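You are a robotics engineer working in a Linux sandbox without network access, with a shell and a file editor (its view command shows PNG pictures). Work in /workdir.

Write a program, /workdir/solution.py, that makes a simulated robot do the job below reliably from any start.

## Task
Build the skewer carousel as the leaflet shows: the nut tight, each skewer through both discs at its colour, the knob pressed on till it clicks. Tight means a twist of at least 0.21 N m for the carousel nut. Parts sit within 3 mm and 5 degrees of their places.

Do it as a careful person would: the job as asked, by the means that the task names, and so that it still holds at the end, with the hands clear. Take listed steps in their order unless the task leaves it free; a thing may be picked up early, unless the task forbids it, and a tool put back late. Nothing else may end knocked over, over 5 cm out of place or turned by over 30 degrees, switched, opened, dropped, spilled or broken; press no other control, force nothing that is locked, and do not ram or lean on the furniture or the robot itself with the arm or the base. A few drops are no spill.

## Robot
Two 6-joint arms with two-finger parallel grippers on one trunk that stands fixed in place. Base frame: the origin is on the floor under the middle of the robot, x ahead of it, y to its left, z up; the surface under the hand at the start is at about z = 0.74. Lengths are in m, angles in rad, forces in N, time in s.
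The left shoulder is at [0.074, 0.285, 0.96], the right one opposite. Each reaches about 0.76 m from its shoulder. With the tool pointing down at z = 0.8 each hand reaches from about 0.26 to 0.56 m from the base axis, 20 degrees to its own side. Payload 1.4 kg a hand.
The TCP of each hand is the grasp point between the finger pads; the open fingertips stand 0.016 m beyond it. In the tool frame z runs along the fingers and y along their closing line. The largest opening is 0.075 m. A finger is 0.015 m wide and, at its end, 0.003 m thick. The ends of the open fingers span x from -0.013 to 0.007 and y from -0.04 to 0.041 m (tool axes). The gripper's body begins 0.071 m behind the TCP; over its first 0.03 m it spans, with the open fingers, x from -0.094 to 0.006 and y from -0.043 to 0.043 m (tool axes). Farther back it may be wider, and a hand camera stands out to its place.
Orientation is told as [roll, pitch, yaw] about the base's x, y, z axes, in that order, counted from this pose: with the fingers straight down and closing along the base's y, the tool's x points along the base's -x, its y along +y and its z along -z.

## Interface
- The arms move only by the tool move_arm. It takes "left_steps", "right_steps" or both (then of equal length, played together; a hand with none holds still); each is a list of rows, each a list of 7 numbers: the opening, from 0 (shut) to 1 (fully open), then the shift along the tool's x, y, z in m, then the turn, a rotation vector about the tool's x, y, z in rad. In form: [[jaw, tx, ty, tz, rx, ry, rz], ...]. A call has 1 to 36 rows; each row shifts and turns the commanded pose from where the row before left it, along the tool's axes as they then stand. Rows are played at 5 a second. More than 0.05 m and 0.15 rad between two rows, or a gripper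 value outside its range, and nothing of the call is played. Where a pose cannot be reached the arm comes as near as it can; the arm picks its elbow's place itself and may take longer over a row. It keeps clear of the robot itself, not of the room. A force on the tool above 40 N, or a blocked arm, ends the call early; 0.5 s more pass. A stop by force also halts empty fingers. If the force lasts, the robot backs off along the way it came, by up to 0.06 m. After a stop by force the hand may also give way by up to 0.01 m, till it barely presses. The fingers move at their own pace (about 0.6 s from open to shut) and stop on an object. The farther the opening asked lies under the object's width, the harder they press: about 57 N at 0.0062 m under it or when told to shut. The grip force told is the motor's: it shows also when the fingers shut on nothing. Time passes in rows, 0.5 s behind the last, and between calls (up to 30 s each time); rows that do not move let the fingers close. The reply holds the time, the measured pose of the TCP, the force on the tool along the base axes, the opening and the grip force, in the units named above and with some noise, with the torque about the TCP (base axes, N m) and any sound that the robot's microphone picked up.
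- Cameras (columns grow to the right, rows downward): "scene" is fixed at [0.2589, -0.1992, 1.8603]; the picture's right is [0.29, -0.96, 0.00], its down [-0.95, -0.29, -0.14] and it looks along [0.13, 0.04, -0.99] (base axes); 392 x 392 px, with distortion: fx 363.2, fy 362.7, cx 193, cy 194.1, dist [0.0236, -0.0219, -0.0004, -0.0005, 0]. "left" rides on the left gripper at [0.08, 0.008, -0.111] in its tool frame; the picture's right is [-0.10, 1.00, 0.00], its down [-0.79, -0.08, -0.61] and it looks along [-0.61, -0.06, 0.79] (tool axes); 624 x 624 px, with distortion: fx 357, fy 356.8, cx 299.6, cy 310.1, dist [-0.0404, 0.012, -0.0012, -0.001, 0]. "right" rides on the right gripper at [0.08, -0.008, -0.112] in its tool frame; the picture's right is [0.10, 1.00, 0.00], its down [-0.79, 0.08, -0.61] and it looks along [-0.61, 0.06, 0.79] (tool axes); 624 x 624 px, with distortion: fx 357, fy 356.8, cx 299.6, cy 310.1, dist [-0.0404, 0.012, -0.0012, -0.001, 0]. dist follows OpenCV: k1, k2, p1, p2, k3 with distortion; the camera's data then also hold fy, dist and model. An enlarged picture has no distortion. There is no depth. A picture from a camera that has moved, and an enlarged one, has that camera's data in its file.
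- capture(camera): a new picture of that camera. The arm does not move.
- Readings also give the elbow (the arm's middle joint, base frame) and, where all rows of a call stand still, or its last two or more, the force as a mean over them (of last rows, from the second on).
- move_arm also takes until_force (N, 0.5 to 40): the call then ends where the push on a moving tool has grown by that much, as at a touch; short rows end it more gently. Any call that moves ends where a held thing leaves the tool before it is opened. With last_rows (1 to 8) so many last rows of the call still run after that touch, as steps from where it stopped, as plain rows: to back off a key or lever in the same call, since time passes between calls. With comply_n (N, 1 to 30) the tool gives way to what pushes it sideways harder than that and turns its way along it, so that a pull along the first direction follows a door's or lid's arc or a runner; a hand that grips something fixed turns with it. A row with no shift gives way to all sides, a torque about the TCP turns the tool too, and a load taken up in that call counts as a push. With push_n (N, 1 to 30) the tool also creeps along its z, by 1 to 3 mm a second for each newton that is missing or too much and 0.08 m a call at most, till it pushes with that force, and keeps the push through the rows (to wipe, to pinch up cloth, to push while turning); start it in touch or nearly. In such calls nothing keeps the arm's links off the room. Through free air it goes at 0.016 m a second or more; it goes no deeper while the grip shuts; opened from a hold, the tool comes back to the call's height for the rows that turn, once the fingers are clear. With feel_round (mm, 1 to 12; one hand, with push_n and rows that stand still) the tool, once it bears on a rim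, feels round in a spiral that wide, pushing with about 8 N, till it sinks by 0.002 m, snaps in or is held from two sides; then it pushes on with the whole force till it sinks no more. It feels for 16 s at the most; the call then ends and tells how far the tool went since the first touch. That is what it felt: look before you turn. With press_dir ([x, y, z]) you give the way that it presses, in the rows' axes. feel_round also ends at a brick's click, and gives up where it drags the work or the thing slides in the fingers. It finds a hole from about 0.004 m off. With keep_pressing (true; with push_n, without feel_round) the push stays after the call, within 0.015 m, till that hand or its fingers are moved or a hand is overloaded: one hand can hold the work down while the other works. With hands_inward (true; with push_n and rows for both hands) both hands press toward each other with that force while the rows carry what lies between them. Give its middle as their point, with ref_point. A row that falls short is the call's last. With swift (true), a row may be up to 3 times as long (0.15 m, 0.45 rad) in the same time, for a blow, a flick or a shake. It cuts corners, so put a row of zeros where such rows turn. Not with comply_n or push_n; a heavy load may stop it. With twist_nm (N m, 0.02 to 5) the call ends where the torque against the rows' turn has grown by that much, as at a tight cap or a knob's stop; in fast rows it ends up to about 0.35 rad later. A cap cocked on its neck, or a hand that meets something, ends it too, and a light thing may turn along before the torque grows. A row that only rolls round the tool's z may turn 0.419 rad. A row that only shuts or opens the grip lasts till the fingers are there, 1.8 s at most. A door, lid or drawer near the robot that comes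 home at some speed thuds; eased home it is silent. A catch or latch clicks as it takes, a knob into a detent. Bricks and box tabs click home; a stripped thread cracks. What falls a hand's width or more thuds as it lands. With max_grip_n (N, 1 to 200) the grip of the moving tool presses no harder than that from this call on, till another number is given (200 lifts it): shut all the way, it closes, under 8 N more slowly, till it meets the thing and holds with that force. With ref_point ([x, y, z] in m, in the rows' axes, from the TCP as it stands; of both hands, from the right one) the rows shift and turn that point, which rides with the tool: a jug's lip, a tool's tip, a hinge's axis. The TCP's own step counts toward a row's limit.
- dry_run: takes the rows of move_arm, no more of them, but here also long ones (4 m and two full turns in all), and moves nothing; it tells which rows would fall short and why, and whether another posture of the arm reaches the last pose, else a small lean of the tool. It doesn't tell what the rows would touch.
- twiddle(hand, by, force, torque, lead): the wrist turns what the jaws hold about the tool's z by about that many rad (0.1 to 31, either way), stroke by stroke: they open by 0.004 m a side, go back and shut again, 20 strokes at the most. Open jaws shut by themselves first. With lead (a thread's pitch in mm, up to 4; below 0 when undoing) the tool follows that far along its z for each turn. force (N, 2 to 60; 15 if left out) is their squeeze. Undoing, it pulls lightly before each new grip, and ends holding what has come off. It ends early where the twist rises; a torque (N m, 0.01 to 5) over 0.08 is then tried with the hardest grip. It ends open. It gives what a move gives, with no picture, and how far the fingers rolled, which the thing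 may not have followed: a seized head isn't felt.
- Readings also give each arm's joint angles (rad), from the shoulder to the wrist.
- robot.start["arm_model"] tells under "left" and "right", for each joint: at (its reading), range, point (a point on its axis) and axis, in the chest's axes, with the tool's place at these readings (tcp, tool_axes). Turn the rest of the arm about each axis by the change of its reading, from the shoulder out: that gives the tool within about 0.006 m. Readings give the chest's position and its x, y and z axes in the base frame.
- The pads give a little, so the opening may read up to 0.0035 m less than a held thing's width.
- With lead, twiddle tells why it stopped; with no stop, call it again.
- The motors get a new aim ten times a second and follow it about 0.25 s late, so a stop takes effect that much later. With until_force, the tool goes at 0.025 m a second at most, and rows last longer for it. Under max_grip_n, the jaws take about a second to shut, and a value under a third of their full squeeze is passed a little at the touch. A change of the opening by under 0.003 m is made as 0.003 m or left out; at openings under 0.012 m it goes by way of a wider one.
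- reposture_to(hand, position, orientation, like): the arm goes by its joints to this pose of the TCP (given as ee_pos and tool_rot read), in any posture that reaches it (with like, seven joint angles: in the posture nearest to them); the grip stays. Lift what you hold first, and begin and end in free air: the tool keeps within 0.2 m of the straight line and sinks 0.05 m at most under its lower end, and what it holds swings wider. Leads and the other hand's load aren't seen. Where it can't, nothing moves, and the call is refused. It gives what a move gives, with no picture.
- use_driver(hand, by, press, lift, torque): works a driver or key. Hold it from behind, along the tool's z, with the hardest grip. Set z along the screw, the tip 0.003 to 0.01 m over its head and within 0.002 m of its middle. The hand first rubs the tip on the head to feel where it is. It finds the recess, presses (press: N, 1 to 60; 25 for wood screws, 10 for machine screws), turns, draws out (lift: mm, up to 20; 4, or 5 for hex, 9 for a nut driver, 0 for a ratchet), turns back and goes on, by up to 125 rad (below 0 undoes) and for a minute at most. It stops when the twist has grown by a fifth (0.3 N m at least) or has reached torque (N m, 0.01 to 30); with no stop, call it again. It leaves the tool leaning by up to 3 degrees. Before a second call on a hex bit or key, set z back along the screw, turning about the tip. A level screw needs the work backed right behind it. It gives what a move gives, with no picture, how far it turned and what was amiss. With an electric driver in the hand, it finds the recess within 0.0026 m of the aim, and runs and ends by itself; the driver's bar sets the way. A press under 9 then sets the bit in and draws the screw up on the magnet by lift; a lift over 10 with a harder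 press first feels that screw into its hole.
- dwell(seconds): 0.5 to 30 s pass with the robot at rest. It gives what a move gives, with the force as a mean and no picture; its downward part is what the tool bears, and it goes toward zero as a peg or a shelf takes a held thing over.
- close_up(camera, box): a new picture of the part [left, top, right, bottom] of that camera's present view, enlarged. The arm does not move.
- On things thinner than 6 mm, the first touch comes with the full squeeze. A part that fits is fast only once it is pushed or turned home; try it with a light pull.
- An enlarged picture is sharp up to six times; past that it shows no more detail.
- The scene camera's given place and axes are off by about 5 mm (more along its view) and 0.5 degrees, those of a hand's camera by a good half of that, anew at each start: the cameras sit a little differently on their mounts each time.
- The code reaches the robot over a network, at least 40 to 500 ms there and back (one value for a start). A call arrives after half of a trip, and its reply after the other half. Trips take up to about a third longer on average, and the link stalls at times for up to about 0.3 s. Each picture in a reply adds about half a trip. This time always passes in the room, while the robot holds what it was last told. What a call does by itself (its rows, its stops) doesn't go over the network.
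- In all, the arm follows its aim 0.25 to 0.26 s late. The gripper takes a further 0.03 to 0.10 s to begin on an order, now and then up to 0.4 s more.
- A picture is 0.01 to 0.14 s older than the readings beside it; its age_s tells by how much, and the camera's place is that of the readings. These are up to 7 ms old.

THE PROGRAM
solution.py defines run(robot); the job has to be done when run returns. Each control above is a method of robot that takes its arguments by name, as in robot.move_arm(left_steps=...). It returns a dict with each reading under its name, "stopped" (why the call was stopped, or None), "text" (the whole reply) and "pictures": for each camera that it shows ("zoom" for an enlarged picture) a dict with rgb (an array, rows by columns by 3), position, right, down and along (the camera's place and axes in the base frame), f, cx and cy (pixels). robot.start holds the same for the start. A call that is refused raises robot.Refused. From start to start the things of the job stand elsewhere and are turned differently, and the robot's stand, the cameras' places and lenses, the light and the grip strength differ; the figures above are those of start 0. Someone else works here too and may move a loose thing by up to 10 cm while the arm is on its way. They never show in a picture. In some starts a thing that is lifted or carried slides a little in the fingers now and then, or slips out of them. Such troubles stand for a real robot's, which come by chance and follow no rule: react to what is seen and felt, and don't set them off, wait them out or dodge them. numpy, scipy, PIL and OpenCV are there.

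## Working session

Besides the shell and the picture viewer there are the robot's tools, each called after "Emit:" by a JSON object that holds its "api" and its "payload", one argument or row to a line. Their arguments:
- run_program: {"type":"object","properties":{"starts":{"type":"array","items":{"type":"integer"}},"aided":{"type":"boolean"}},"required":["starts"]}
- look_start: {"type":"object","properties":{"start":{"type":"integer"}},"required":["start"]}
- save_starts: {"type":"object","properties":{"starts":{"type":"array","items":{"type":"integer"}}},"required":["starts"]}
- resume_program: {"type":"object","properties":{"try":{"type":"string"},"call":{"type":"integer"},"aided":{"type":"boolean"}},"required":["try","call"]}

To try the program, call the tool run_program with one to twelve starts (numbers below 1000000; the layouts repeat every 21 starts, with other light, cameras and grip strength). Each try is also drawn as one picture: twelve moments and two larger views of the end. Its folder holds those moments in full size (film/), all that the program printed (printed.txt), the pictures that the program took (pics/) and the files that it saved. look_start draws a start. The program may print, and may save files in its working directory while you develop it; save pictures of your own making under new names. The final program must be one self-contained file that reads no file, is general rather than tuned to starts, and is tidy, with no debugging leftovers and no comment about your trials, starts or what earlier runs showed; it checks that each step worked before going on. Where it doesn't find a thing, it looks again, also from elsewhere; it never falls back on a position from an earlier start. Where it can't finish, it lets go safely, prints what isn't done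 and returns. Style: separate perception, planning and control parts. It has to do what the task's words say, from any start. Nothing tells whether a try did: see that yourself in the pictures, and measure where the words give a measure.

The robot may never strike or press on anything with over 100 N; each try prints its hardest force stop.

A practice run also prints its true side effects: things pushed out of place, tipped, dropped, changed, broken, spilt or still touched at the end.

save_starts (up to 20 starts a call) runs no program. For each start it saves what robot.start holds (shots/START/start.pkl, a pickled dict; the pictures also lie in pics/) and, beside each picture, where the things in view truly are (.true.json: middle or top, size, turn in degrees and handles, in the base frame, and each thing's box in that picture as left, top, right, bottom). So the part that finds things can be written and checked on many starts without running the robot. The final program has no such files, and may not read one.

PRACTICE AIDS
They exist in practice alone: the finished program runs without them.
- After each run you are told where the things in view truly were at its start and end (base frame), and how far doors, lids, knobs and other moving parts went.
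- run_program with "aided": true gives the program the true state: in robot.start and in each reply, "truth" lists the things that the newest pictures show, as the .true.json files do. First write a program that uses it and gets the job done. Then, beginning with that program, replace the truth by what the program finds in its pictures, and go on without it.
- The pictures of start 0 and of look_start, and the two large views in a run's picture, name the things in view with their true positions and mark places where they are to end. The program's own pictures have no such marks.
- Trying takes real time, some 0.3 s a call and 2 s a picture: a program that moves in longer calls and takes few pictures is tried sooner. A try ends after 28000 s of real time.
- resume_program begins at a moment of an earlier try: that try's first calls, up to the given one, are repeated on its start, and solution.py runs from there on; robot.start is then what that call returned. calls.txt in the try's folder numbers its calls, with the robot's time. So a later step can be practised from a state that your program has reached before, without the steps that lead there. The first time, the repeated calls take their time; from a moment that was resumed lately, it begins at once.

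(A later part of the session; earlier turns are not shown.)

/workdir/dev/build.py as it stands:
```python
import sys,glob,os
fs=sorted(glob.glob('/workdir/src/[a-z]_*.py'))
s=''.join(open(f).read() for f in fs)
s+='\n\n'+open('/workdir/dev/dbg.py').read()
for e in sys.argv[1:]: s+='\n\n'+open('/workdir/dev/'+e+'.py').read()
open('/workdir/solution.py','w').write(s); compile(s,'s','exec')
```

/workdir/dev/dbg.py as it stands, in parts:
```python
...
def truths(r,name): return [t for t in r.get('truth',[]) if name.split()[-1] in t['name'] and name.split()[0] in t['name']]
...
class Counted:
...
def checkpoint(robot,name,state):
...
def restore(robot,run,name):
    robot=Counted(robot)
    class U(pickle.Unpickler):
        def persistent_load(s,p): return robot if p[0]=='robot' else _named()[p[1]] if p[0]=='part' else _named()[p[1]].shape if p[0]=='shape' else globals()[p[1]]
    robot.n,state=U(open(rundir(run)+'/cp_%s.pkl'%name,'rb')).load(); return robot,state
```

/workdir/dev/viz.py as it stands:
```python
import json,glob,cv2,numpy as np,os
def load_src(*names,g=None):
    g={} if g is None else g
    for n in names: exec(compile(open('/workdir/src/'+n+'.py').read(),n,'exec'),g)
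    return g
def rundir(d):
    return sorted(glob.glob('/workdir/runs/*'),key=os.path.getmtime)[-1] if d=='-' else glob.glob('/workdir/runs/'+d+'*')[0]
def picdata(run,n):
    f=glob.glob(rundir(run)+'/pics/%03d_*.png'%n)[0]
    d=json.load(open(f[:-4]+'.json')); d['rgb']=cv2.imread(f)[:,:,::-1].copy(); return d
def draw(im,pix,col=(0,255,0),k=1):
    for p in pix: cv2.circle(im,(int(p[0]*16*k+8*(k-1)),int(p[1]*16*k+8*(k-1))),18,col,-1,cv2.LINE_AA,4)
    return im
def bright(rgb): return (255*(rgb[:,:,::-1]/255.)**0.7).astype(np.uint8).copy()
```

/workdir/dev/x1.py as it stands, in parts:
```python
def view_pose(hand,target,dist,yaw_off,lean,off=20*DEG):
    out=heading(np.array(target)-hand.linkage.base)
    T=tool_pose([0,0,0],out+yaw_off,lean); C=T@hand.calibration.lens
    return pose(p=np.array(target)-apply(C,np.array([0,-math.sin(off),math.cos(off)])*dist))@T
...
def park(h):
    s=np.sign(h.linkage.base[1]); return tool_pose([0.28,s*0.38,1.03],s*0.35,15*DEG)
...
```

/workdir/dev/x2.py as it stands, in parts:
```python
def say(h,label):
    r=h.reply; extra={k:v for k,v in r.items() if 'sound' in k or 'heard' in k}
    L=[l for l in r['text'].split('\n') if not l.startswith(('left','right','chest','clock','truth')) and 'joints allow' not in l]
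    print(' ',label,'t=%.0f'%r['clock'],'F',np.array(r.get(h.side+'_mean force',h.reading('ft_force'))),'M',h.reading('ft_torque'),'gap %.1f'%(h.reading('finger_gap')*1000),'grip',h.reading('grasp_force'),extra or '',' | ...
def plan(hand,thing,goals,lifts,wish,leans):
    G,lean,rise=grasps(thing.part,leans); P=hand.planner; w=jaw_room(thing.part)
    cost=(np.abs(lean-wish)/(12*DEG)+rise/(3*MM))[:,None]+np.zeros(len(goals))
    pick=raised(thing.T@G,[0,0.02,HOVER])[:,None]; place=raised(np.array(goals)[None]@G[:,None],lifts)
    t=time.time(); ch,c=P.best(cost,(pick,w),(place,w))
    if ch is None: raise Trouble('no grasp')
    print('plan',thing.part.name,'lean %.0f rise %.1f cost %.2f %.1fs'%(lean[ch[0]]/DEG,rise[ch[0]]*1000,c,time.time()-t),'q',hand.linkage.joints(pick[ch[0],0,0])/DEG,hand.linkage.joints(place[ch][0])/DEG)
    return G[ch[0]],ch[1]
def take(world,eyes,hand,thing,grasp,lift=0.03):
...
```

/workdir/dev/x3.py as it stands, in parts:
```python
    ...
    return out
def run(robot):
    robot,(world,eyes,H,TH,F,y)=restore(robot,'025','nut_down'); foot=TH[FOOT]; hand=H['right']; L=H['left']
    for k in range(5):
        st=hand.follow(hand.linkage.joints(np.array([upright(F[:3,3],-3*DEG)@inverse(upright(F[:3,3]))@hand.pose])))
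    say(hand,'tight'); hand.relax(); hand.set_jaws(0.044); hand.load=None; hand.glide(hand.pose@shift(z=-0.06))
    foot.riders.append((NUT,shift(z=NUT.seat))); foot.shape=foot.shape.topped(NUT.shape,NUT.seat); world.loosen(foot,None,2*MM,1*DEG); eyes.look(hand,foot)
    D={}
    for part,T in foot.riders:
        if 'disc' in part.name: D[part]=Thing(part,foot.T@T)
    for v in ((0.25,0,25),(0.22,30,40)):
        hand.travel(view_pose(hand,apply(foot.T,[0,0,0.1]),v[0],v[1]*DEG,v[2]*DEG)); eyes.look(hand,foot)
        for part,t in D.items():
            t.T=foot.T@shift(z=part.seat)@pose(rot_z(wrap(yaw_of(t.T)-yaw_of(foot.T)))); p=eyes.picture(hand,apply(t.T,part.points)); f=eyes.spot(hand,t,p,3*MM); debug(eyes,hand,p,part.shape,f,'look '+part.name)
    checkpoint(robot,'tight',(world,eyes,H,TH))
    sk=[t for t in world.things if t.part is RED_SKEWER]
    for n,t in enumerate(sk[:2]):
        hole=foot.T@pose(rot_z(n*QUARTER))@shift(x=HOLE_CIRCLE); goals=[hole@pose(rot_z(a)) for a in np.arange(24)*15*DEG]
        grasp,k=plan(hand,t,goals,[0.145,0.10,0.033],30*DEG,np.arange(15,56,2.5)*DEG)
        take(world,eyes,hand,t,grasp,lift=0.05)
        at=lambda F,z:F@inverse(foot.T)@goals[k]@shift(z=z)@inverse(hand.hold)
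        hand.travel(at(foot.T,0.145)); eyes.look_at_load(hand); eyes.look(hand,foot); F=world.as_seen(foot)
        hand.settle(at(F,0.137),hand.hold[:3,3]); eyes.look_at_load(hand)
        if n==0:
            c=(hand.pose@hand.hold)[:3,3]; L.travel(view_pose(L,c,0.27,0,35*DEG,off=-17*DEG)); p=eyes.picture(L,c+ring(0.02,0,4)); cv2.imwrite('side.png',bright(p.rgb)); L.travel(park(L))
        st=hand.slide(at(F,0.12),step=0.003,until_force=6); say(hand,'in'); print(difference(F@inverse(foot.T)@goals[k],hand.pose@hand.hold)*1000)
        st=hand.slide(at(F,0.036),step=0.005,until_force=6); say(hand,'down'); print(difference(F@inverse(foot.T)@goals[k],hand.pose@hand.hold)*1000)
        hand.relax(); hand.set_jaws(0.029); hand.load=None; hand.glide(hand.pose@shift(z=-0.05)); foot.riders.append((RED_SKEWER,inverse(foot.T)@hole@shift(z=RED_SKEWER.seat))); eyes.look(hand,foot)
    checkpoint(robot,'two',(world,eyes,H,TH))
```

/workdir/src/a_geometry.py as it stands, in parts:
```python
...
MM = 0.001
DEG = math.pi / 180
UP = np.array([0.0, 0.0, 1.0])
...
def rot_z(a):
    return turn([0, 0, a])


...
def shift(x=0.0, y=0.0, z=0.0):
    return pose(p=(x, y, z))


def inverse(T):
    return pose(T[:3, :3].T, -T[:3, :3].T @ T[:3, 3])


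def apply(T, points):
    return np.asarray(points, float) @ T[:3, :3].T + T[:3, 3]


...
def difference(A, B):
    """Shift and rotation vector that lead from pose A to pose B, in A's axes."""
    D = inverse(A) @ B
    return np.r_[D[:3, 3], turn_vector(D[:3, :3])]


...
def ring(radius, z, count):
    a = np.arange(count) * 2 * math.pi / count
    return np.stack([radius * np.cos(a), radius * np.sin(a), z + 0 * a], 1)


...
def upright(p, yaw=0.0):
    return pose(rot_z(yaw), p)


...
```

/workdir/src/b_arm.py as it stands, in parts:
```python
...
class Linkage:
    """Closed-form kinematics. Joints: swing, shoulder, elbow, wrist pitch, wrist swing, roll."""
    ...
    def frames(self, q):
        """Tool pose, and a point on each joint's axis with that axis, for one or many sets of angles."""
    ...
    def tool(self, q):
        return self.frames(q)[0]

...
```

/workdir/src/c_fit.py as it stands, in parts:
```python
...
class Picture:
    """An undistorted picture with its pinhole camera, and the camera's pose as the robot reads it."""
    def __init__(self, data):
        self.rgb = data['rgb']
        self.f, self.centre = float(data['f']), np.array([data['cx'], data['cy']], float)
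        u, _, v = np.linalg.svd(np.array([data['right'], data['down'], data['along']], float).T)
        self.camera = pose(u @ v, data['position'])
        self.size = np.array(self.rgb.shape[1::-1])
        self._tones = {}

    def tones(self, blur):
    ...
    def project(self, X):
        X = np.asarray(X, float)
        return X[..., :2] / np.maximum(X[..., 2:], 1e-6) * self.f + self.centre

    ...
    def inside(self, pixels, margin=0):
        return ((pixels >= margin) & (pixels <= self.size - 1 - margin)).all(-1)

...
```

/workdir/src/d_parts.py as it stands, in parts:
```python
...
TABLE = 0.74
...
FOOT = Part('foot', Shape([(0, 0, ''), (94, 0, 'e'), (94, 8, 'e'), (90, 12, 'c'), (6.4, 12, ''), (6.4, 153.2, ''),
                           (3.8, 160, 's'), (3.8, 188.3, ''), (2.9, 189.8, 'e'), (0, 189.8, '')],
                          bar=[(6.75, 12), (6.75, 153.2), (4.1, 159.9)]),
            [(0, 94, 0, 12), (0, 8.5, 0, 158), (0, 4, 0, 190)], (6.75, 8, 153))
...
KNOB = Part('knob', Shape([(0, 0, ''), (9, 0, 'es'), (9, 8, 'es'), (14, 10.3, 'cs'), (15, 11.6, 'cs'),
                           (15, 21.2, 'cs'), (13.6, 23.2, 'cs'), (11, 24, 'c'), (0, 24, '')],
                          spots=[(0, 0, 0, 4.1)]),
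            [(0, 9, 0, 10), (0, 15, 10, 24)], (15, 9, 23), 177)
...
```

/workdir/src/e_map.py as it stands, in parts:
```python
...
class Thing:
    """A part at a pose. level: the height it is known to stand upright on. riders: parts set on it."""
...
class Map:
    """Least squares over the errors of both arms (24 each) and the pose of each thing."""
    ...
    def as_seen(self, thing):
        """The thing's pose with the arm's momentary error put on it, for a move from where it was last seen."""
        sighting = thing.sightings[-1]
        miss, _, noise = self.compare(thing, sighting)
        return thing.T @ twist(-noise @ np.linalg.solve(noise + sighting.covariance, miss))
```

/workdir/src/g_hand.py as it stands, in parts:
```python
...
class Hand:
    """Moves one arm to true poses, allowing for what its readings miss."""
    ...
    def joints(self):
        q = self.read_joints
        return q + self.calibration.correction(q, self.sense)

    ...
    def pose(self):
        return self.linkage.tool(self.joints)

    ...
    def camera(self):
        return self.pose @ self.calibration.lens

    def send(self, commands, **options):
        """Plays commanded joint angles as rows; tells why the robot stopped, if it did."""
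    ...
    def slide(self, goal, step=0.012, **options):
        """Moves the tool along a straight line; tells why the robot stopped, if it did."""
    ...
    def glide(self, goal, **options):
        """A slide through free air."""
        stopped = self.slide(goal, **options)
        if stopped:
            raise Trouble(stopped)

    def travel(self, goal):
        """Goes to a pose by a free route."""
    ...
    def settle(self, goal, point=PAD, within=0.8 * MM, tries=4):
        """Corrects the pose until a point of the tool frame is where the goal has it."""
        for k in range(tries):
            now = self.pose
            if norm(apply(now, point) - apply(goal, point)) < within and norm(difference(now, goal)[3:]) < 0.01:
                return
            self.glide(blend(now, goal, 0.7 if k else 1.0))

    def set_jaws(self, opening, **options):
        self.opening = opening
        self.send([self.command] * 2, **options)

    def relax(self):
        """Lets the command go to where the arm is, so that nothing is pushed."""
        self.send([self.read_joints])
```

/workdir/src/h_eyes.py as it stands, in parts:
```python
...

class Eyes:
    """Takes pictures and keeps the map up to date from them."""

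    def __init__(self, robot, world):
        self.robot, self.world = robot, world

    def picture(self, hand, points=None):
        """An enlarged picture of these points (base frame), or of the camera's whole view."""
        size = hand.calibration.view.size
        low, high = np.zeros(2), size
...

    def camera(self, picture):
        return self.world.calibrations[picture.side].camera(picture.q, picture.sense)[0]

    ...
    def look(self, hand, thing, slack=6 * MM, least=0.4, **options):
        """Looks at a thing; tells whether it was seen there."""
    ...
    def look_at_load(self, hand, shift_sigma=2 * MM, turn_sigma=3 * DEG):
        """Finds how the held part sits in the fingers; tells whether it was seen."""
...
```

View /workdir/pics/m.png

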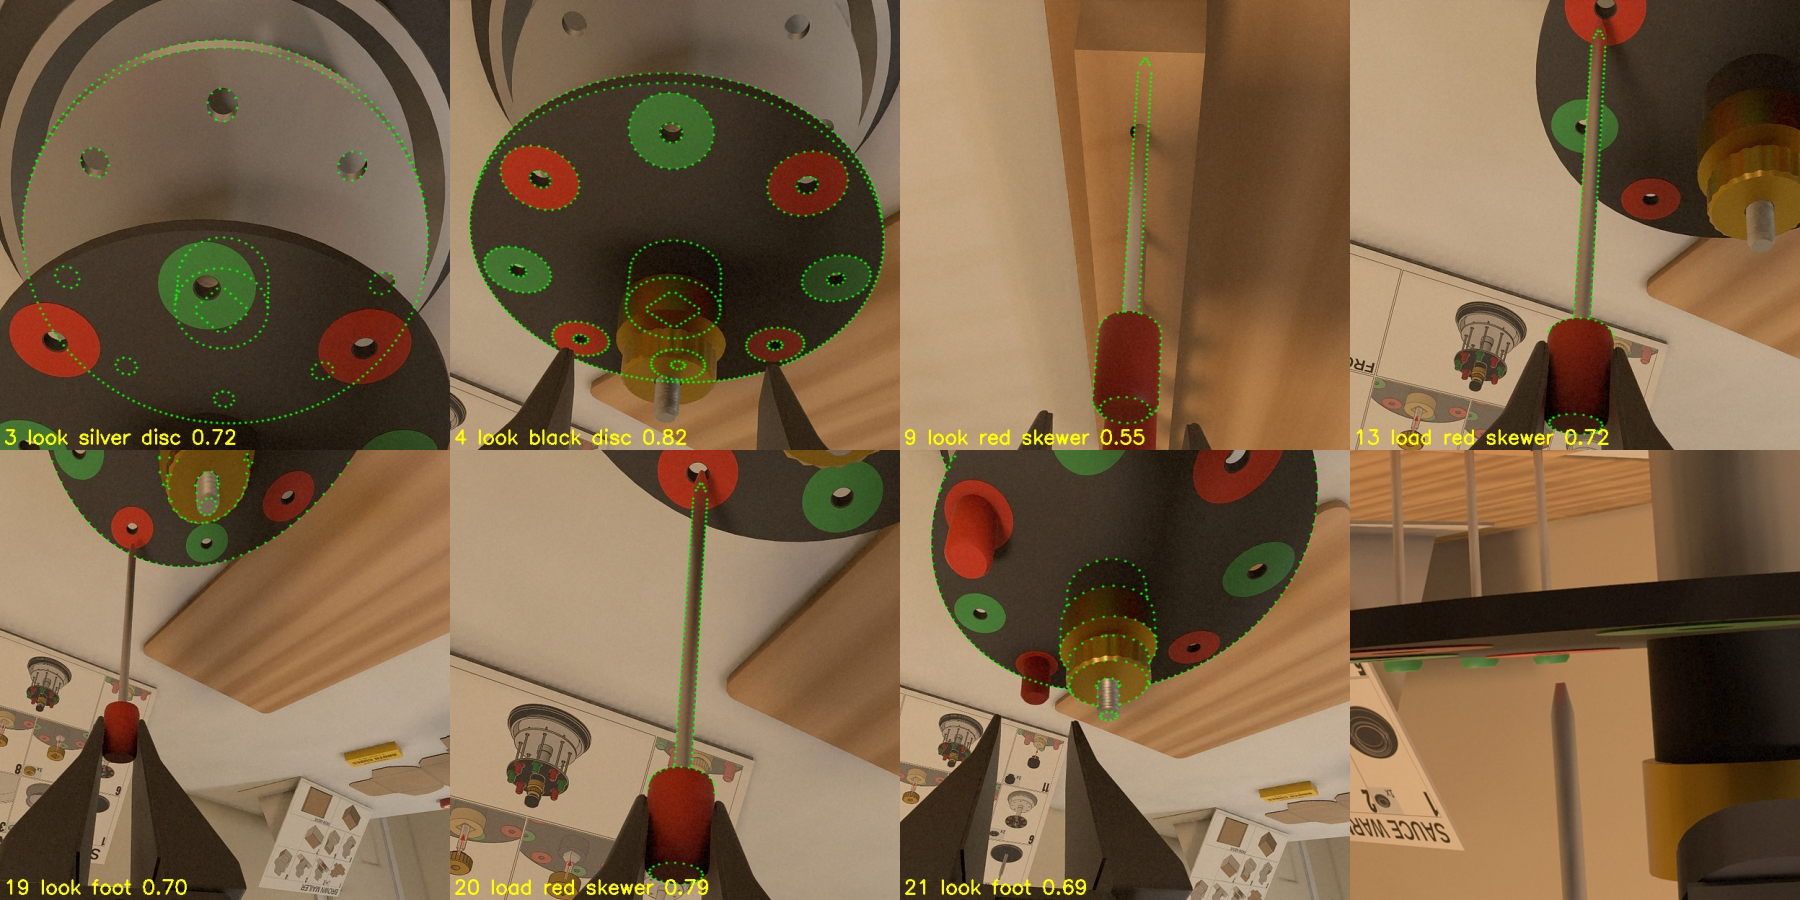

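```bash
cd /workdir; python3 - <<'E'
p='dev/x3.py'; s=open(p).read()
s=s[:s.index('def run(')]+'''def run(robot):
    robot,(world,eyes,H,TH)=restore(robot,'026','two'); foot=TH[FOOT]; hand=H['right']; L=H['left']
    t=Thing(KNOB,upright([0.683,-0.297,0.74])); world.things.append(t)
    goals=[foot.T@pose(rot_z(a)) for a in np.arange(24)*15*DEG]
    grasp,k=plan(hand,t,goals,[0.21,0.19,0.177],30*DEG,np.arange(15,56,2.5)*DEG)
    take(world,eyes,hand,t,grasp,lift=0.04)
    at=lambda F,z:F@inverse(foot.T)@goals[k]@shift(z=z)@inverse(hand.hold)
    hand.travel(at(foot.T,0.205)); eyes.look_at_load(hand); eyes.look(hand,foot); F=world.as_seen(foot)
    hand.settle(at(F,0.194),hand.hold[:3,3]); eyes.look_at_load(hand)
    c=(hand.pose@hand.hold)[:3,3]+0.008*UP; L.travel(view_pose(L,c,0.27,0,35*DEG,off=-17*DEG)); p=eyes.picture(L,c+ring(0.02,0,4)); cv2.imwrite('side.png',bright(p.rgb)); print(eyes.camera(p)[:3,3]*1000-c*1000); L.travel(park(L))
    def show():
        r=robot.close_up(camera='right',box=[200,250,420,470]); t=truths(r,'lifting knob')[0]; print('  at',difference(upright(F[:3,3]),hand.pose@hand.hold)[:3]*1000,t['centre'],t['foot_top_z'],t['tilt'])
    show()
    st=hand.slide(at(F,0.17),step=0.002,until_force=6); say(hand,'in'); show()
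    checkpoint(robot,'knob_on',(world,eyes,H,TH,F))
    for n in range(14):
        hand.send([hand.linkage.joints(shift(z=-0.002)@hand.linkage.tool(hand.command))]*2); say(hand,'push'); show()
        if hand.reply.get('heard'): break
    hand.relax(); hand.set_jaws(0.044); hand.load=None; hand.glide(hand.pose@shift(z=-0.05)); show()
'''
open(p,'w').write(s)
E
python3 dev/build.py x1 x2 x3
```

```text
(no output)
```

Emit:
{"api": "resume_program", "payload": {
  "try": "026_start3",
  "call": 399,
  "aided": true
}}

```text
start 3: the program crashed; ended at 716 s after 2 calls; force stops 0; side effects: none; picture: runs/027_start3/film.png
truly, at the start (base frame, m): carousel foot middle [0.435, 0.004, 0.835], turned -85.0 degrees; drip pan middle [0.436, -0.227, 0.758], turned 117.0 degrees; short spacer middle [0.473, 0.334, 0.756], turned 177.0 degrees; silver skewer disc middle [0.543, 0.226, 0.758], turned -87.0 degrees; long spacer middle [0.597, 0.381, 0.778], turned 112.0 degrees; black skewer disc middle [0.352, 0.225, 0.758], turned -177.0 degrees; brass collar middle [0.372, 0.398, 0.755], turned -39.0 degrees; red skewer middle [0.344, -0.364, 0.809], turned -93.0 degrees; green skewer middle [0.416, -0.367, 0.809], turned -93.0 degrees; red skewer middle [0.38, -0.365, 0.809], turned -93.0 degrees; green skewer middle [0.524, -0.373, 0.809], turned -93.0 degrees; red skewer middle [0.452, -0.369, 0.809], turned -93.0 degrees; green skewer middle [0.56, -0.375, 0.809], turned -93.0 degrees; red skewer middle [0.488, -0.371, 0.809], turned -93.0 degrees; green skewer middle [0.596, -0.377, 0.809], turned -93.0 degrees; carousel nut middle [0.622, -0.215, 0.755], turned -1.0 degrees
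truly, at the end (base frame, m): carousel foot middle [0.37, -0.013, 0.835], turned -85.0 degrees; drip pan middle [0.371, -0.013, 0.762], turned -175.0 degrees; silver skewer disc middle [0.37, -0.013, 0.798], turned -86.0 degrees; black skewer disc middle [0.37, -0.013, 0.878], turned -175.0 degrees; brass collar middle [0.37, -0.013, 0.895], turned -85.0 degrees; red skewer middle [0.375, -0.07, 0.833], turned -53.0 degrees; red skewer middle [0.425, -0.009, 0.833], turned -54.0 degrees; carousel nut middle [0.37, -0.013, 0.909], turned 63.0 degrees; lifting knob middle [0.683, -0.297, 0.752], turned 0.0 degrees; skewer board middle [0.475, -0.265, 0.761], turned -93.0 degrees; skewer carousel leaflet middle [0.8, 0.028, 0.873], turned -83.0 degrees; wheel board middle [0.458, 0.271, 0.744], turned -87.0 degrees
plan knob lean 38 rise 0.0 cost 0.63 0.1s q [ 0.3 68.2 52.3 22.  -0.2 -0.2] [ 43.5   7.5 102.3  33.1  -5.1  -6.7]
  [1 t=716 r] look knob score 0.22 tilt 4.5 err [ -3.9 -11.1  -8.2] yaw -2.6 true tilt 180 sd [0.3 0.1 0.2 0.5 0.4 8. ]
Traceback (most recent call last):
  File "solution.py", line 1331, in run
    take(world,eyes,hand,t,grasp,lift=0.04)
    ~~~~^^^^^^^^^^^^^^^^^^^^^^^^^^^^^^^^^^^
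  File "solution.py", line 1257, in take
    assert eyes.look(hand,thing,slack=0.012)
           ~~~~~~~~~^^^^^^^^^^^^^^^^^^^^^^^^
AssertionError
```

```bash
cd /workdir; cp runs/027_start3/dbg/001.jpg pics/m.jpg; python3 - <<'E'
import json,glob,collections
for s in list(range(20)):
    seen={}
    for f in glob.glob('/workdir/shots/%d/pics/*.true.json'%s):
        d=json.load(open(f)); d=d if isinstance(d,list) else d.get('things',d)
        for t in d: seen[t['name']]=t
    print(s,' | '.join('%s %s y%d t%d %s'%(n.split()[0]+n.split()[-1][0],t['centre'],t['yaw'],t['tilt'],t['size'] if 'board' in n else '') for n,t in seen.items() if 'knob' in n or 'board' in n or (t['tilt']>4)))
E
```

```text
0 
1 brassc [0.368, 0.404, 0.753] y22 t23 
2 brassc [0.348, 0.536, 0.752] y47 t18 
3 
4 longs [0.59, 0.428, 0.754] y177 t90 
5 
6 
7 brassc [0.346, 0.447, 0.751] y-115 t15 
8 
9 shorts [0.466, 0.403, 0.753] y-163 t23 
10 brassc [0.492, 0.332, 0.752] y-143 t17 
11 carouseln [0.585, -0.186, 0.749] y112 t13 
12 shorts [0.28, 0.395, 0.754] y-169 t27  | brassc [0.443, 0.397, 0.753] y21 t19 
13 shorts [0.465, 0.395, 0.753] y114 t23 
14 shorts [0.296, 0.502, 0.753] y77 t23  | brassc [0.367, 0.542, 0.754] y33 t27 
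15 brassc [0.302, 0.444, 0.753] y167 t21 
16 brassc [0.525, 0.453, 0.753] y-3 t22 
17 
18 
19 
```

View /workdir/pics/m.jpg

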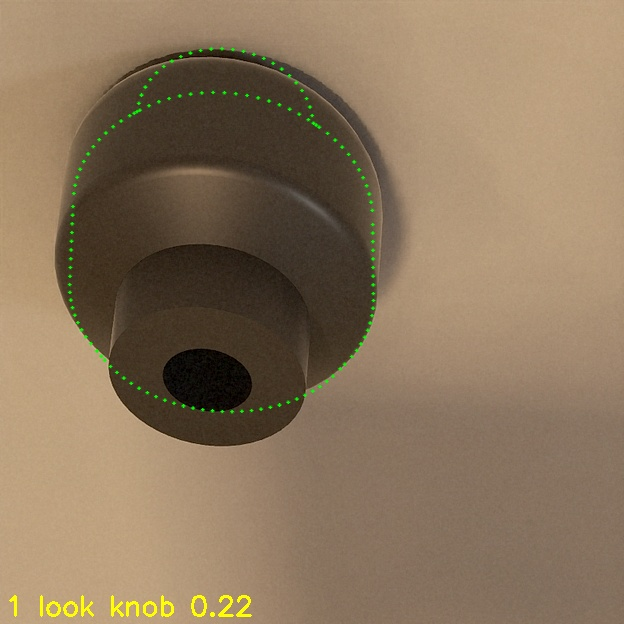

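```bash
cd /workdir; python3 - <<'E'
p='src/h_eyes.py'; s=open(p).read()
s=s.replace('''    def camera(self, picture):''','''    def overview(self, name, view, fix):
        """The work area as a camera sees it, pieced together from enlarged pictures and laid level.
        view is a whole picture of that camera; fix leads from its given place to its true one."""
        eye = (fix @ view.camera)[:3, 3]
        (near, right), (far, left) = WORK_AREA
        whole = Picture(dict(rgb=np.zeros((int((far - near) / GRAIN), int((left - right) / GRAIN), 3), np.uint8),
                             f=(eye[2] - TABLE) / GRAIN, cx=(left - eye[1]) / GRAIN, cy=(far - eye[0]) / GRAIN,
                             position=eye, right=(0, -1, 0), down=(-1, 0, 0), along=(0, 0, -1)))
        count = int(np.clip(round(whole.f / view.f), 1, 5))
        grid = [(x, y, TABLE) for x in np.linspace(near, far, 20) for y in np.linspace(right, left, 40)]
        pixels = view.project(apply(inverse(fix @ view.camera), grid))
        for cell in np.unique(pixels[view.inside(pixels)] * count // view.size, axis=0):
            box = np.clip([cell * view.size / count - 4, (cell + 1) * view.size / count + 4], 0, view.size)
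            reply = self.robot.close_up(camera=name, box=box.astype(int).ravel().tolist())
            self.replies.append(reply)  # DEBUG
            tile = Picture(reply['pictures']['zoom'])
            warp = tile.matrix @ (inverse(fix @ tile.camera) @ whole.camera)[:3, :3] @ np.linalg.inv(whole.matrix)
            cv2.warpPerspective(tile.rgb, warp, whole.size.tolist(), whole.rgb, cv2.WARP_INVERSE_MAP | cv2.INTER_LINEAR,
                                cv2.BORDER_TRANSPARENT)
        return whole

    def camera(self, picture):''')
s=s.replace('''class Eyes:
''','''WORK_AREA = np.array([(0.16, -0.6), (0.8, 0.68)])
GRAIN = 0.8 * MM


class Eyes:
''')
s=s.replace('''        self.robot, self.world = robot, world
''','''        self.robot, self.world = robot, world
        self.replies = []  # DEBUG
''')
open(p,'w').write(s)
p='src/c_fit.py'; s=open(p).read()
s=s.replace('''        self._tones = {}
''','''        self.matrix = np.array([[self.f, 0, self.centre[0]], [0, self.f, self.centre[1]], [0, 0, 1]])
        self._tones = {}
''')
open(p,'w').write(s)
open('dev/x4.py','w').write('''def rest(h):
    s=np.sign(h.linkage.base[1]); return h.linkage.tool([s*1.35,-0.15,1.75,1.45,0,0])
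def run(robot):
    robot=Counted(robot); world=Map(robot.start); eyes=Eyes(robot,world); H={s:Hand(robot,s,world) for s in ('left','right')}
    for h in H.values(): h.travel(rest(h))
    o=eyes.overview('scene',Picture(robot.start['pictures']['scene']),np.eye(4)); T={}
    for r in [robot.start]+eyes.replies:
        for t in r['truth']: T[t['name'],tuple(t['centre'])]=t
    pickle.dump((dict(rgb=o.rgb,f=o.f,cx=o.centre[0],cy=o.centre[1],position=o.camera[:3,3],right=o.camera[:3,0],down=o.camera[:3,1],along=o.camera[:3,2]),list(T.values())),open('over.pkl','wb'))
    cv2.imwrite('over.jpg',o.rgb[:,:,::-1])
''')
E
cd dev; python3 - <<'E'
from viz import *; import pickle
load_src('a_geometry','b_arm',g=globals()); np.set_printoptions(precision=3,suppress=True)
k=Linkage(pickle.load(open('/workdir/shots/3/start.pkl','rb')),'right'); print(k.limits, k.base,k.upper,k.fore,k.neck,k.reach,k.crank)
T,J,_=k.frames([-1.35,-0.15,1.75,1.45,0,0]); print(T,J)
for s in (1,2,9,14,16): st=pickle.load(open('/workdir/shots/%d/start.pkl'%s,'rb')); print(st['left_ee_pos'],st['right_ee_pos'],st['left_joint angles'],st['right_joint angles'])
E
```

```text
[[-2.     2.   ]
 [-1.536  2.059]
 [ 0.44   3.054]
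 [-1.536  1.536]
 [-1.3    1.3  ]
 [-2.059  2.059]] [ 0.06 -0.3   0.96] 0.2640063824986056 0.25224977700683904 0.0739744514641442 [0.044 0.    0.166] 0.24023950688099616
[[-0.218  0.976  0.02   0.105]
 [ 0.972  0.219 -0.089 -0.5  ]
 [-0.091  0.    -0.996  1.031]
 [ 0.     0.     0.     1.   ]] [[ 0.06  -0.3    0.96 ]
 [ 0.064 -0.319  0.96 ]
 [ 0.056 -0.281  1.221]
 [ 0.11  -0.522  1.274]
 [ 0.111 -0.528  1.2  ]
 [ 0.111 -0.528  1.2  ]]
[0.2679, 0.0593, 0.9854] [0.2389, -0.4857, 1.0047] [0.766, 0.29, 0.0, 1.47, 1.377, 1.576, 0.761] [-0.691, 0.068, 0.0, 1.658, 1.412, 1.58, -0.686]
[0.3112, 0.2451, 1.0212] [0.2847, -0.4225, 0.9851] [0.188, 0.117, 0.0, 1.538, 1.485, 1.576, 0.185] [-0.424, 0.089, 0.0, 1.714, 1.34, 1.58, -0.419]
[0.2652, 0.0687, 0.9855] [0.2901, -0.1649, 0.9857] [0.75, 0.257, 0.0, 1.511, 1.368, 1.576, 0.745] [0.454, 0.124, 0.0, 1.672, 1.342, 1.564, 0.45]
[0.2888, 0.1684, 0.9858] [0.2863, -0.42, 0.9824] [0.45, 0.115, 0.0, 1.682, 1.342, 1.571, 0.447] [-0.415, 0.093, 0.0, 1.719, 1.332, 1.578, -0.41]
[0.2502, 0.1092, 1.0215] [0.2624, -0.4628, 0.9849] [0.682, 0.122, 0.0, 1.531, 1.485, 1.566, 0.677] [-0.579, 0.082, 0.0, 1.721, 1.333, 1.581, -0.574]
```

```bash
cd /workdir; python3 dev/build.py x4
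```

```text
(no output)
```

Emit:
{"api": "run_program", "payload": {
  "starts": [4,9,11,12,14,15],
  "aided": true
}}

```text
start 4: the program ran to its end; ended at 12 s after 13 calls; force stops 0; side effects: none; picture: runs/028_start4/film.png
truly, at the start (base frame, m): carousel foot middle [0.476, -0.012, 0.835], turned -86.0 degrees; drip pan middle [0.394, -0.255, 0.758], turned -85.0 degrees; short spacer middle [0.477, 0.34, 0.756], turned -90.0 degrees; silver skewer disc middle [0.544, 0.207, 0.758], turned -94.0 degrees; long spacer middle [0.59, 0.428, 0.754], turned 177.0 degrees; black skewer disc middle [0.359, 0.222, 0.758], turned 58.0 degrees; brass collar middle [0.327, 0.371, 0.755], turned 137.0 degrees; red skewer middle [0.343, -0.407, 0.809], turned -85.0 degrees; green skewer middle [0.414, -0.401, 0.809], turned -85.0 degrees; red skewer middle [0.378, -0.404, 0.809], turned -85.0 degrees; green skewer middle [0.522, -0.392, 0.809], turned -85.0 degrees; red skewer middle [0.45, -0.398, 0.809], turned -85.0 degrees; green skewer middle [0.558, -0.39, 0.809], turned -85.0 degrees; red skewer middle [0.486, -0.395, 0.809], turned -85.0 degrees; green skewer middle [0.594, -0.387, 0.809], turned -85.0 degrees; carousel nut middle [0.598, -0.181, 0.755], turned 2.0 degrees
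truly, at the end (base frame, m): carousel foot middle [0.476, -0.012, 0.835], turned -86.0 degrees; drip pan middle [0.394, -0.255, 0.758], turned -85.0 degrees; short spacer middle [0.477, 0.34, 0.756], turned -90.0 degrees; silver skewer disc middle [0.544, 0.207, 0.758], turned -94.0 degrees; long spacer middle [0.59, 0.428, 0.754], turned 177.0 degrees; black skewer disc middle [0.359, 0.222, 0.758], turned 58.0 degrees; brass collar middle [0.327, 0.371, 0.755], turned 137.0 degrees; red skewer middle [0.343, -0.407, 0.809], turned -85.0 degrees; green skewer middle [0.414, -0.401, 0.809], turned -85.0 degrees; red skewer middle [0.378, -0.404, 0.809], turned -85.0 degrees; green skewer middle [0.522, -0.392, 0.809], turned -85.0 degrees; red skewer middle [0.45, -0.398, 0.809], turned -85.0 degrees; green skewer middle [0.558, -0.39, 0.809], turned -85.0 degrees; red skewer middle [0.486, -0.395, 0.809], turned -85.0 degrees; green skewer middle [0.594, -0.387, 0.809], turned -85.0 degrees; carousel nut middle [0.598, -0.181, 0.755], turned 2.0 degrees

start 9: the program ran to its end; ended at 15 s after 11 calls; force stops 0; side effects: none; picture: runs/028_start9/film.png
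truly, at the start (base frame, m): carousel foot middle [0.554, -0.007, 0.835], turned 82.0 degrees; drip pan middle [0.393, -0.243, 0.758], turned -87.0 degrees; short spacer middle [0.466, 0.403, 0.753], turned -163.0 degrees; silver skewer disc middle [0.534, 0.209, 0.758], turned -90.0 degrees; long spacer middle [0.559, 0.33, 0.778], turned 138.0 degrees; black skewer disc middle [0.368, 0.209, 0.758], turned -90.0 degrees; brass collar middle [0.309, 0.369, 0.755], turned -108.0 degrees; red skewer middle [0.338, -0.393, 0.809], turned -87.0 degrees; green skewer middle [0.409, -0.389, 0.809], turned -87.0 degrees; red skewer middle [0.374, -0.391, 0.809], turned -87.0 degrees; green skewer middle [0.517, -0.384, 0.809], turned -87.0 degrees; red skewer middle [0.445, -0.387, 0.809], turned -87.0 degrees; green skewer middle [0.553, -0.382, 0.809], turned -87.0 degrees; red skewer middle [0.481, -0.385, 0.809], turned -87.0 degrees; green skewer middle [0.589, -0.38, 0.809], turned -87.0 degrees; carousel nut middle [0.538, -0.192, 0.755], turned -87.0 degrees
truly, at the end (base frame, m): carousel foot middle [0.554, -0.007, 0.835], turned 82.0 degrees; drip pan middle [0.393, -0.243, 0.758], turned -87.0 degrees; short spacer middle [0.466, 0.403, 0.753], turned -163.0 degrees; silver skewer disc middle [0.534, 0.209, 0.758], turned -90.0 degrees; long spacer middle [0.559, 0.33, 0.778], turned 138.0 degrees; black skewer disc middle [0.368, 0.209, 0.758], turned -90.0 degrees; brass collar middle [0.309, 0.369, 0.755], turned -108.0 degrees; red skewer middle [0.338, -0.393, 0.809], turned -87.0 degrees; green skewer middle [0.409, -0.389, 0.809], turned -87.0 degrees; red skewer middle [0.374, -0.391, 0.809], turned -87.0 degrees; green skewer middle [0.517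, -0.384, 0.809], turned -87.0 degrees; red skewer middle [0.445, -0.387, 0.809], turned -87.0 degrees; green skewer middle [0.553, -0.382, 0.809], turned -87.0 degrees; red skewer middle [0.481, -0.385, 0.809], turned -87.0 degrees; green skewer middle [0.589, -0.38, 0.809], turned -87.0 degrees; carousel nut middle [0.538, -0.192, 0.755], turned -87.0 degrees

start 11: the program ran to its end; ended at 10 s after 3 calls; force stops 0; side effects: none; picture: runs/028_start11/film.png
truly, at the start (base frame, m): carousel foot middle [0.43, -0.02, 0.835], turned -89.0 degrees; drip pan middle [0.3, -0.247, 0.758], turned -88.0 degrees; short spacer middle [0.408, 0.376, 0.756], turned -76.0 degrees; silver skewer disc middle [0.475, 0.229, 0.758], turned -91.0 degrees; long spacer middle [0.485, 0.397, 0.778], turned -61.0 degrees; black skewer disc middle [0.308, 0.247, 0.758], turned 9.0 degrees; brass collar middle [0.266, 0.4, 0.755], turned 41.0 degrees; red skewer middle [0.29, -0.379, 0.809], turned -90.0 degrees; green skewer middle [0.362, -0.379, 0.809], turned -90.0 degrees; red skewer middle [0.326, -0.379, 0.809], turned -90.0 degrees; green skewer middle [0.47, -0.379, 0.809], turned -90.0 degrees; red skewer middle [0.398, -0.379, 0.809], turned -90.0 degrees; green skewer middle [0.506, -0.379, 0.809], turned -90.0 degrees; red skewer middle [0.434, -0.379, 0.809], turned -90.0 degrees; green skewer middle [0.542, -0.379, 0.809], turned -90.0 degrees; carousel nut middle [0.585, -0.186, 0.749], turned 112.0 degrees
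truly, at the end (base frame, m): carousel foot middle [0.43, -0.02, 0.835], turned -89.0 degrees; drip pan middle [0.3, -0.247, 0.758], turned -88.0 degrees; short spacer middle [0.408, 0.376, 0.756], turned -76.0 degrees; silver skewer disc middle [0.475, 0.229, 0.758], turned -91.0 degrees; long spacer middle [0.485, 0.397, 0.778], turned -61.0 degrees; black skewer disc middle [0.308, 0.247, 0.758], turned 9.0 degrees; brass collar middle [0.266, 0.4, 0.755], turned 41.0 degrees; red skewer middle [0.29, -0.379, 0.809], turned -90.0 degrees; green skewer middle [0.362, -0.379, 0.809], turned -90.0 degrees; red skewer middle [0.326, -0.379, 0.809], turned -90.0 degrees; green skewer middle [0.47, -0.379, 0.809], turned -90.0 degrees; red skewer middle [0.398, -0.379, 0.809], turned -90.0 degrees; green skewer middle [0.506, -0.379, 0.809], turned -90.0 degrees; red skewer middle [0.434, -0.379, 0.809], turned -90.0 degrees; green skewer middle [0.542, -0.379, 0.809], turned -90.0 degrees; carousel nut middle [0.585, -0.186, 0.749], turned 112.0 degrees

start 12: the program ran to its end; ended at 19 s after 14 calls; force stops 0; side effects: none; picture: runs/028_start12/film.png
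truly, at the start (base frame, m): carousel foot middle [0.409, -0.012, 0.835], turned -87.0 degrees; drip pan middle [0.281, -0.279, 0.758], turned 65.0 degrees; short spacer middle [0.28, 0.395, 0.754], turned -169.0 degrees; silver skewer disc middle [0.498, 0.204, 0.758], turned -90.0 degrees; long spacer middle [0.568, 0.373, 0.778], turned -122.0 degrees; black skewer disc middle [0.332, 0.204, 0.758], turned -90.0 degrees; brass collar middle [0.443, 0.397, 0.753], turned 21.0 degrees; red skewer middle [0.283, -0.409, 0.809], turned -90.0 degrees; green skewer middle [0.355, -0.409, 0.809], turned -90.0 degrees; red skewer middle [0.319, -0.409, 0.809], turned -90.0 degrees; green skewer middle [0.463, -0.41, 0.809], turned -90.0 degrees; red skewer middle [0.391, -0.409, 0.809], turned -90.0 degrees; green skewer middle [0.499, -0.41, 0.809], turned -90.0 degrees; red skewer middle [0.427, -0.41, 0.809], turned -90.0 degrees; green skewer middle [0.535, -0.41, 0.809], turned -90.0 degrees; carousel nut middle [0.617, -0.253, 0.747], turned 102.0 degrees
truly, at the end (base frame, m): carousel foot middle [0.461, -0.064, 0.835], turned -88.0 degrees; drip pan middle [0.281, -0.279, 0.758], turned 65.0 degrees; short spacer middle [0.28, 0.395, 0.754], turned -169.0 degrees; silver skewer disc middle [0.498, 0.204, 0.758], turned -90.0 degrees; long spacer middle [0.568, 0.373, 0.778], turned -122.0 degrees; black skewer disc middle [0.332, 0.204, 0.758], turned -90.0 degrees; brass collar middle [0.443, 0.397, 0.753], turned 21.0 degrees; red skewer middle [0.283, -0.409, 0.809], turned -90.0 degrees; green skewer middle [0.355, -0.409, 0.809], turned -90.0 degrees; red skewer middle [0.319, -0.409, 0.809], turned -90.0 degrees; green skewer middle [0.463,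 -0.41, 0.809], turned -90.0 degrees; red skewer middle [0.391, -0.409, 0.809], turned -90.0 degrees; green skewer middle [0.499, -0.41, 0.809], turned -90.0 degrees; red skewer middle [0.427, -0.41, 0.809], turned -90.0 degrees; green skewer middle [0.535, -0.41, 0.809], turned -90.0 degrees; carousel nut middle [0.617, -0.253, 0.747], turned 102.0 degrees

start 14: the program ran to its end; ended at 15 s after 14 calls; force stops 0; side effects: none; picture: runs/028_start14/film.png
truly, at the start (base frame, m): carousel foot middle [0.502, 0.141, 0.835], turned 7.0 degrees; drip pan middle [0.389, -0.091, 0.758], turned -85.0 degrees; short spacer middle [0.296, 0.502, 0.753], turned 77.0 degrees; silver skewer disc middle [0.555, 0.363, 0.758], turned -162.0 degrees; long spacer middle [0.592, 0.495, 0.778], turned -105.0 degrees; black skewer disc middle [0.382, 0.354, 0.758], turned -90.0 degrees; brass collar middle [0.367, 0.542, 0.754], turned 33.0 degrees; red skewer middle [0.339, -0.243, 0.809], turned -85.0 degrees; green skewer middle [0.411, -0.237, 0.809], turned -85.0 degrees; red skewer middle [0.375, -0.24, 0.809], turned -85.0 degrees; green skewer middle [0.518, -0.227, 0.809], turned -85.0 degrees; red skewer middle [0.446, -0.233, 0.809], turned -85.0 degrees; green skewer middle [0.554, -0.224, 0.809], turned -85.0 degrees; red skewer middle [0.482, -0.23, 0.809], turned -85.0 degrees; green skewer middle [0.59, -0.22, 0.809], turned -85.0 degrees; carousel nut middle [0.572, -0.057, 0.755], turned 1.0 degrees
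truly, at the end (base frame, m): carousel foot middle [0.502, 0.141, 0.835], turned 7.0 degrees; drip pan middle [0.389, -0.091, 0.758], turned -85.0 degrees; short spacer middle [0.296, 0.502, 0.753], turned 77.0 degrees; silver skewer disc middle [0.555, 0.363, 0.758], turned -162.0 degrees; long spacer middle [0.592, 0.495, 0.778], turned -105.0 degrees; black skewer disc middle [0.382, 0.354, 0.758], turned -90.0 degrees; brass collar middle [0.367, 0.542, 0.754], turned 33.0 degrees; red skewer middle [0.339, -0.243, 0.809], turned -85.0 degrees; green skewer middle [0.411, -0.237, 0.809], turned -85.0 degrees; red skewer middle [0.375, -0.24, 0.809], turned -85.0 degrees; green skewer middle [0.518, -0.227, 0.809], turned -85.0 degrees; red skewer middle [0.446, -0.233, 0.809], turned -85.0 degrees; green skewer middle [0.554, -0.224, 0.809], turned -85.0 degrees; red skewer middle [0.482, -0.23, 0.809], turned -85.0 degrees; green skewer middle [0.59, -0.22, 0.809], turned -85.0 degrees; carousel nut middle [0.572, -0.057, 0.755], turned 1.0 degrees

start 15: the program ran to its end; ended at 16 s after 15 calls; force stops 0; side effects: none; picture: runs/028_start15/film.png
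truly, at the start (base frame, m): carousel foot middle [0.423, 0.035, 0.835], turned -178.0 degrees; drip pan middle [0.41, -0.198, 0.758], turned 166.0 degrees; short spacer middle [0.451, 0.41, 0.756], turned -6.0 degrees; silver skewer disc middle [0.569, 0.256, 0.758], turned -107.0 degrees; long spacer middle [0.531, 0.442, 0.778], turned 125.0 degrees; black skewer disc middle [0.382, 0.259, 0.758], turned -89.0 degrees; brass collar middle [0.302, 0.444, 0.753], turned 167.0 degrees; red skewer middle [0.34, -0.329, 0.809], turned -90.0 degrees; green skewer middle [0.412, -0.329, 0.809], turned -90.0 degrees; red skewer middle [0.376, -0.329, 0.809], turned -90.0 degrees; green skewer middle [0.52, -0.329, 0.809], turned -90.0 degrees; red skewer middle [0.448, -0.329, 0.809], turned -90.0 degrees; green skewer middle [0.556, -0.329, 0.809], turned -90.0 degrees; red skewer middle [0.484, -0.329, 0.809], turned -90.0 degrees; green skewer middle [0.592, -0.329, 0.809], turned -90.0 degrees; carousel nut middle [0.558, -0.114, 0.755], turned -131.0 degrees
truly, at the end (base frame, m): carousel foot middle [0.423, 0.035, 0.835], turned -178.0 degrees; drip pan middle [0.41, -0.198, 0.758], turned 166.0 degrees; short spacer middle [0.451, 0.41, 0.756], turned -6.0 degrees; silver skewer disc middle [0.569, 0.256, 0.758], turned -107.0 degrees; long spacer middle [0.531, 0.442, 0.778], turned 125.0 degrees; black skewer disc middle [0.382, 0.259, 0.758], turned -89.0 degrees; brass collar middle [0.302, 0.444, 0.753], turned 167.0 degrees; red skewer middle [0.34, -0.329, 0.809], turned -90.0 degrees; green skewer middle [0.412, -0.329, 0.809], turned -90.0 degrees; red skewer middle [0.376, -0.329, 0.809], turned -90.0 degrees; green skewer middle [0.52, -0.329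, 0.809], turned -90.0 degrees; red skewer middle [0.448, -0.329, 0.809], turned -90.0 degrees; green skewer middle [0.556, -0.329, 0.809], turned -90.0 degrees; red skewer middle [0.484, -0.329, 0.809], turned -90.0 degrees; green skewer middle [0.592, -0.329, 0.809], turned -90.0 degrees; carousel nut middle [0.558, -0.114, 0.755], turned -131.0 degrees
```

```bash
cd /workdir; cat runs/028_start11/calls.txt runs/028_start12/calls.txt | head -8; cat runs/028_start1[12]/printed.txt; python3 - <<'E'
import cv2,sys,pickle,glob,numpy as np; sys.path.insert(0,'dev')
ims=[cv2.resize(cv2.imread('runs/028_start%d/over.jpg'%s),(800,400),interpolation=cv2.INTER_AREA) for s in (4,9,11,12,14,15)]
cv2.imwrite('pics/m.png',np.vstack([np.hstack(ims[i:i+2]) for i in (0,2,4)]))
for s in (4,9,11,12,14,15):
    d,T=pickle.load(open('runs/028_start%d/over.pkl'%s,'rb'))
    print(s,[(t['name'][:9],t['centre'],t['yaw'],t['tilt'],t['size']) for t in T if 'knob' in t['name'] or 'board' in t['name']])
st=pickle.load(open('shots/11/start.pkl','rb')); p=st['pictures']['scene']; print(p['position'],p['along'],p['f'],p['rgb'].shape)
E
```

```text
1 7.2 s move_arm
2 10.3 s move_arm
3 10.4 s close_up
1 7.7 s move_arm
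2 14.4 s move_arm
3 14.7 s close_up
4 15.2 s close_up
5 15.6 s close_up
4 []
9 []
11 []
12 []
14 []
15 []
[0.2233 0.8761 1.1822] [ 0.2061 -0.897  -0.3911] 415.2 (392, 392, 3)
```

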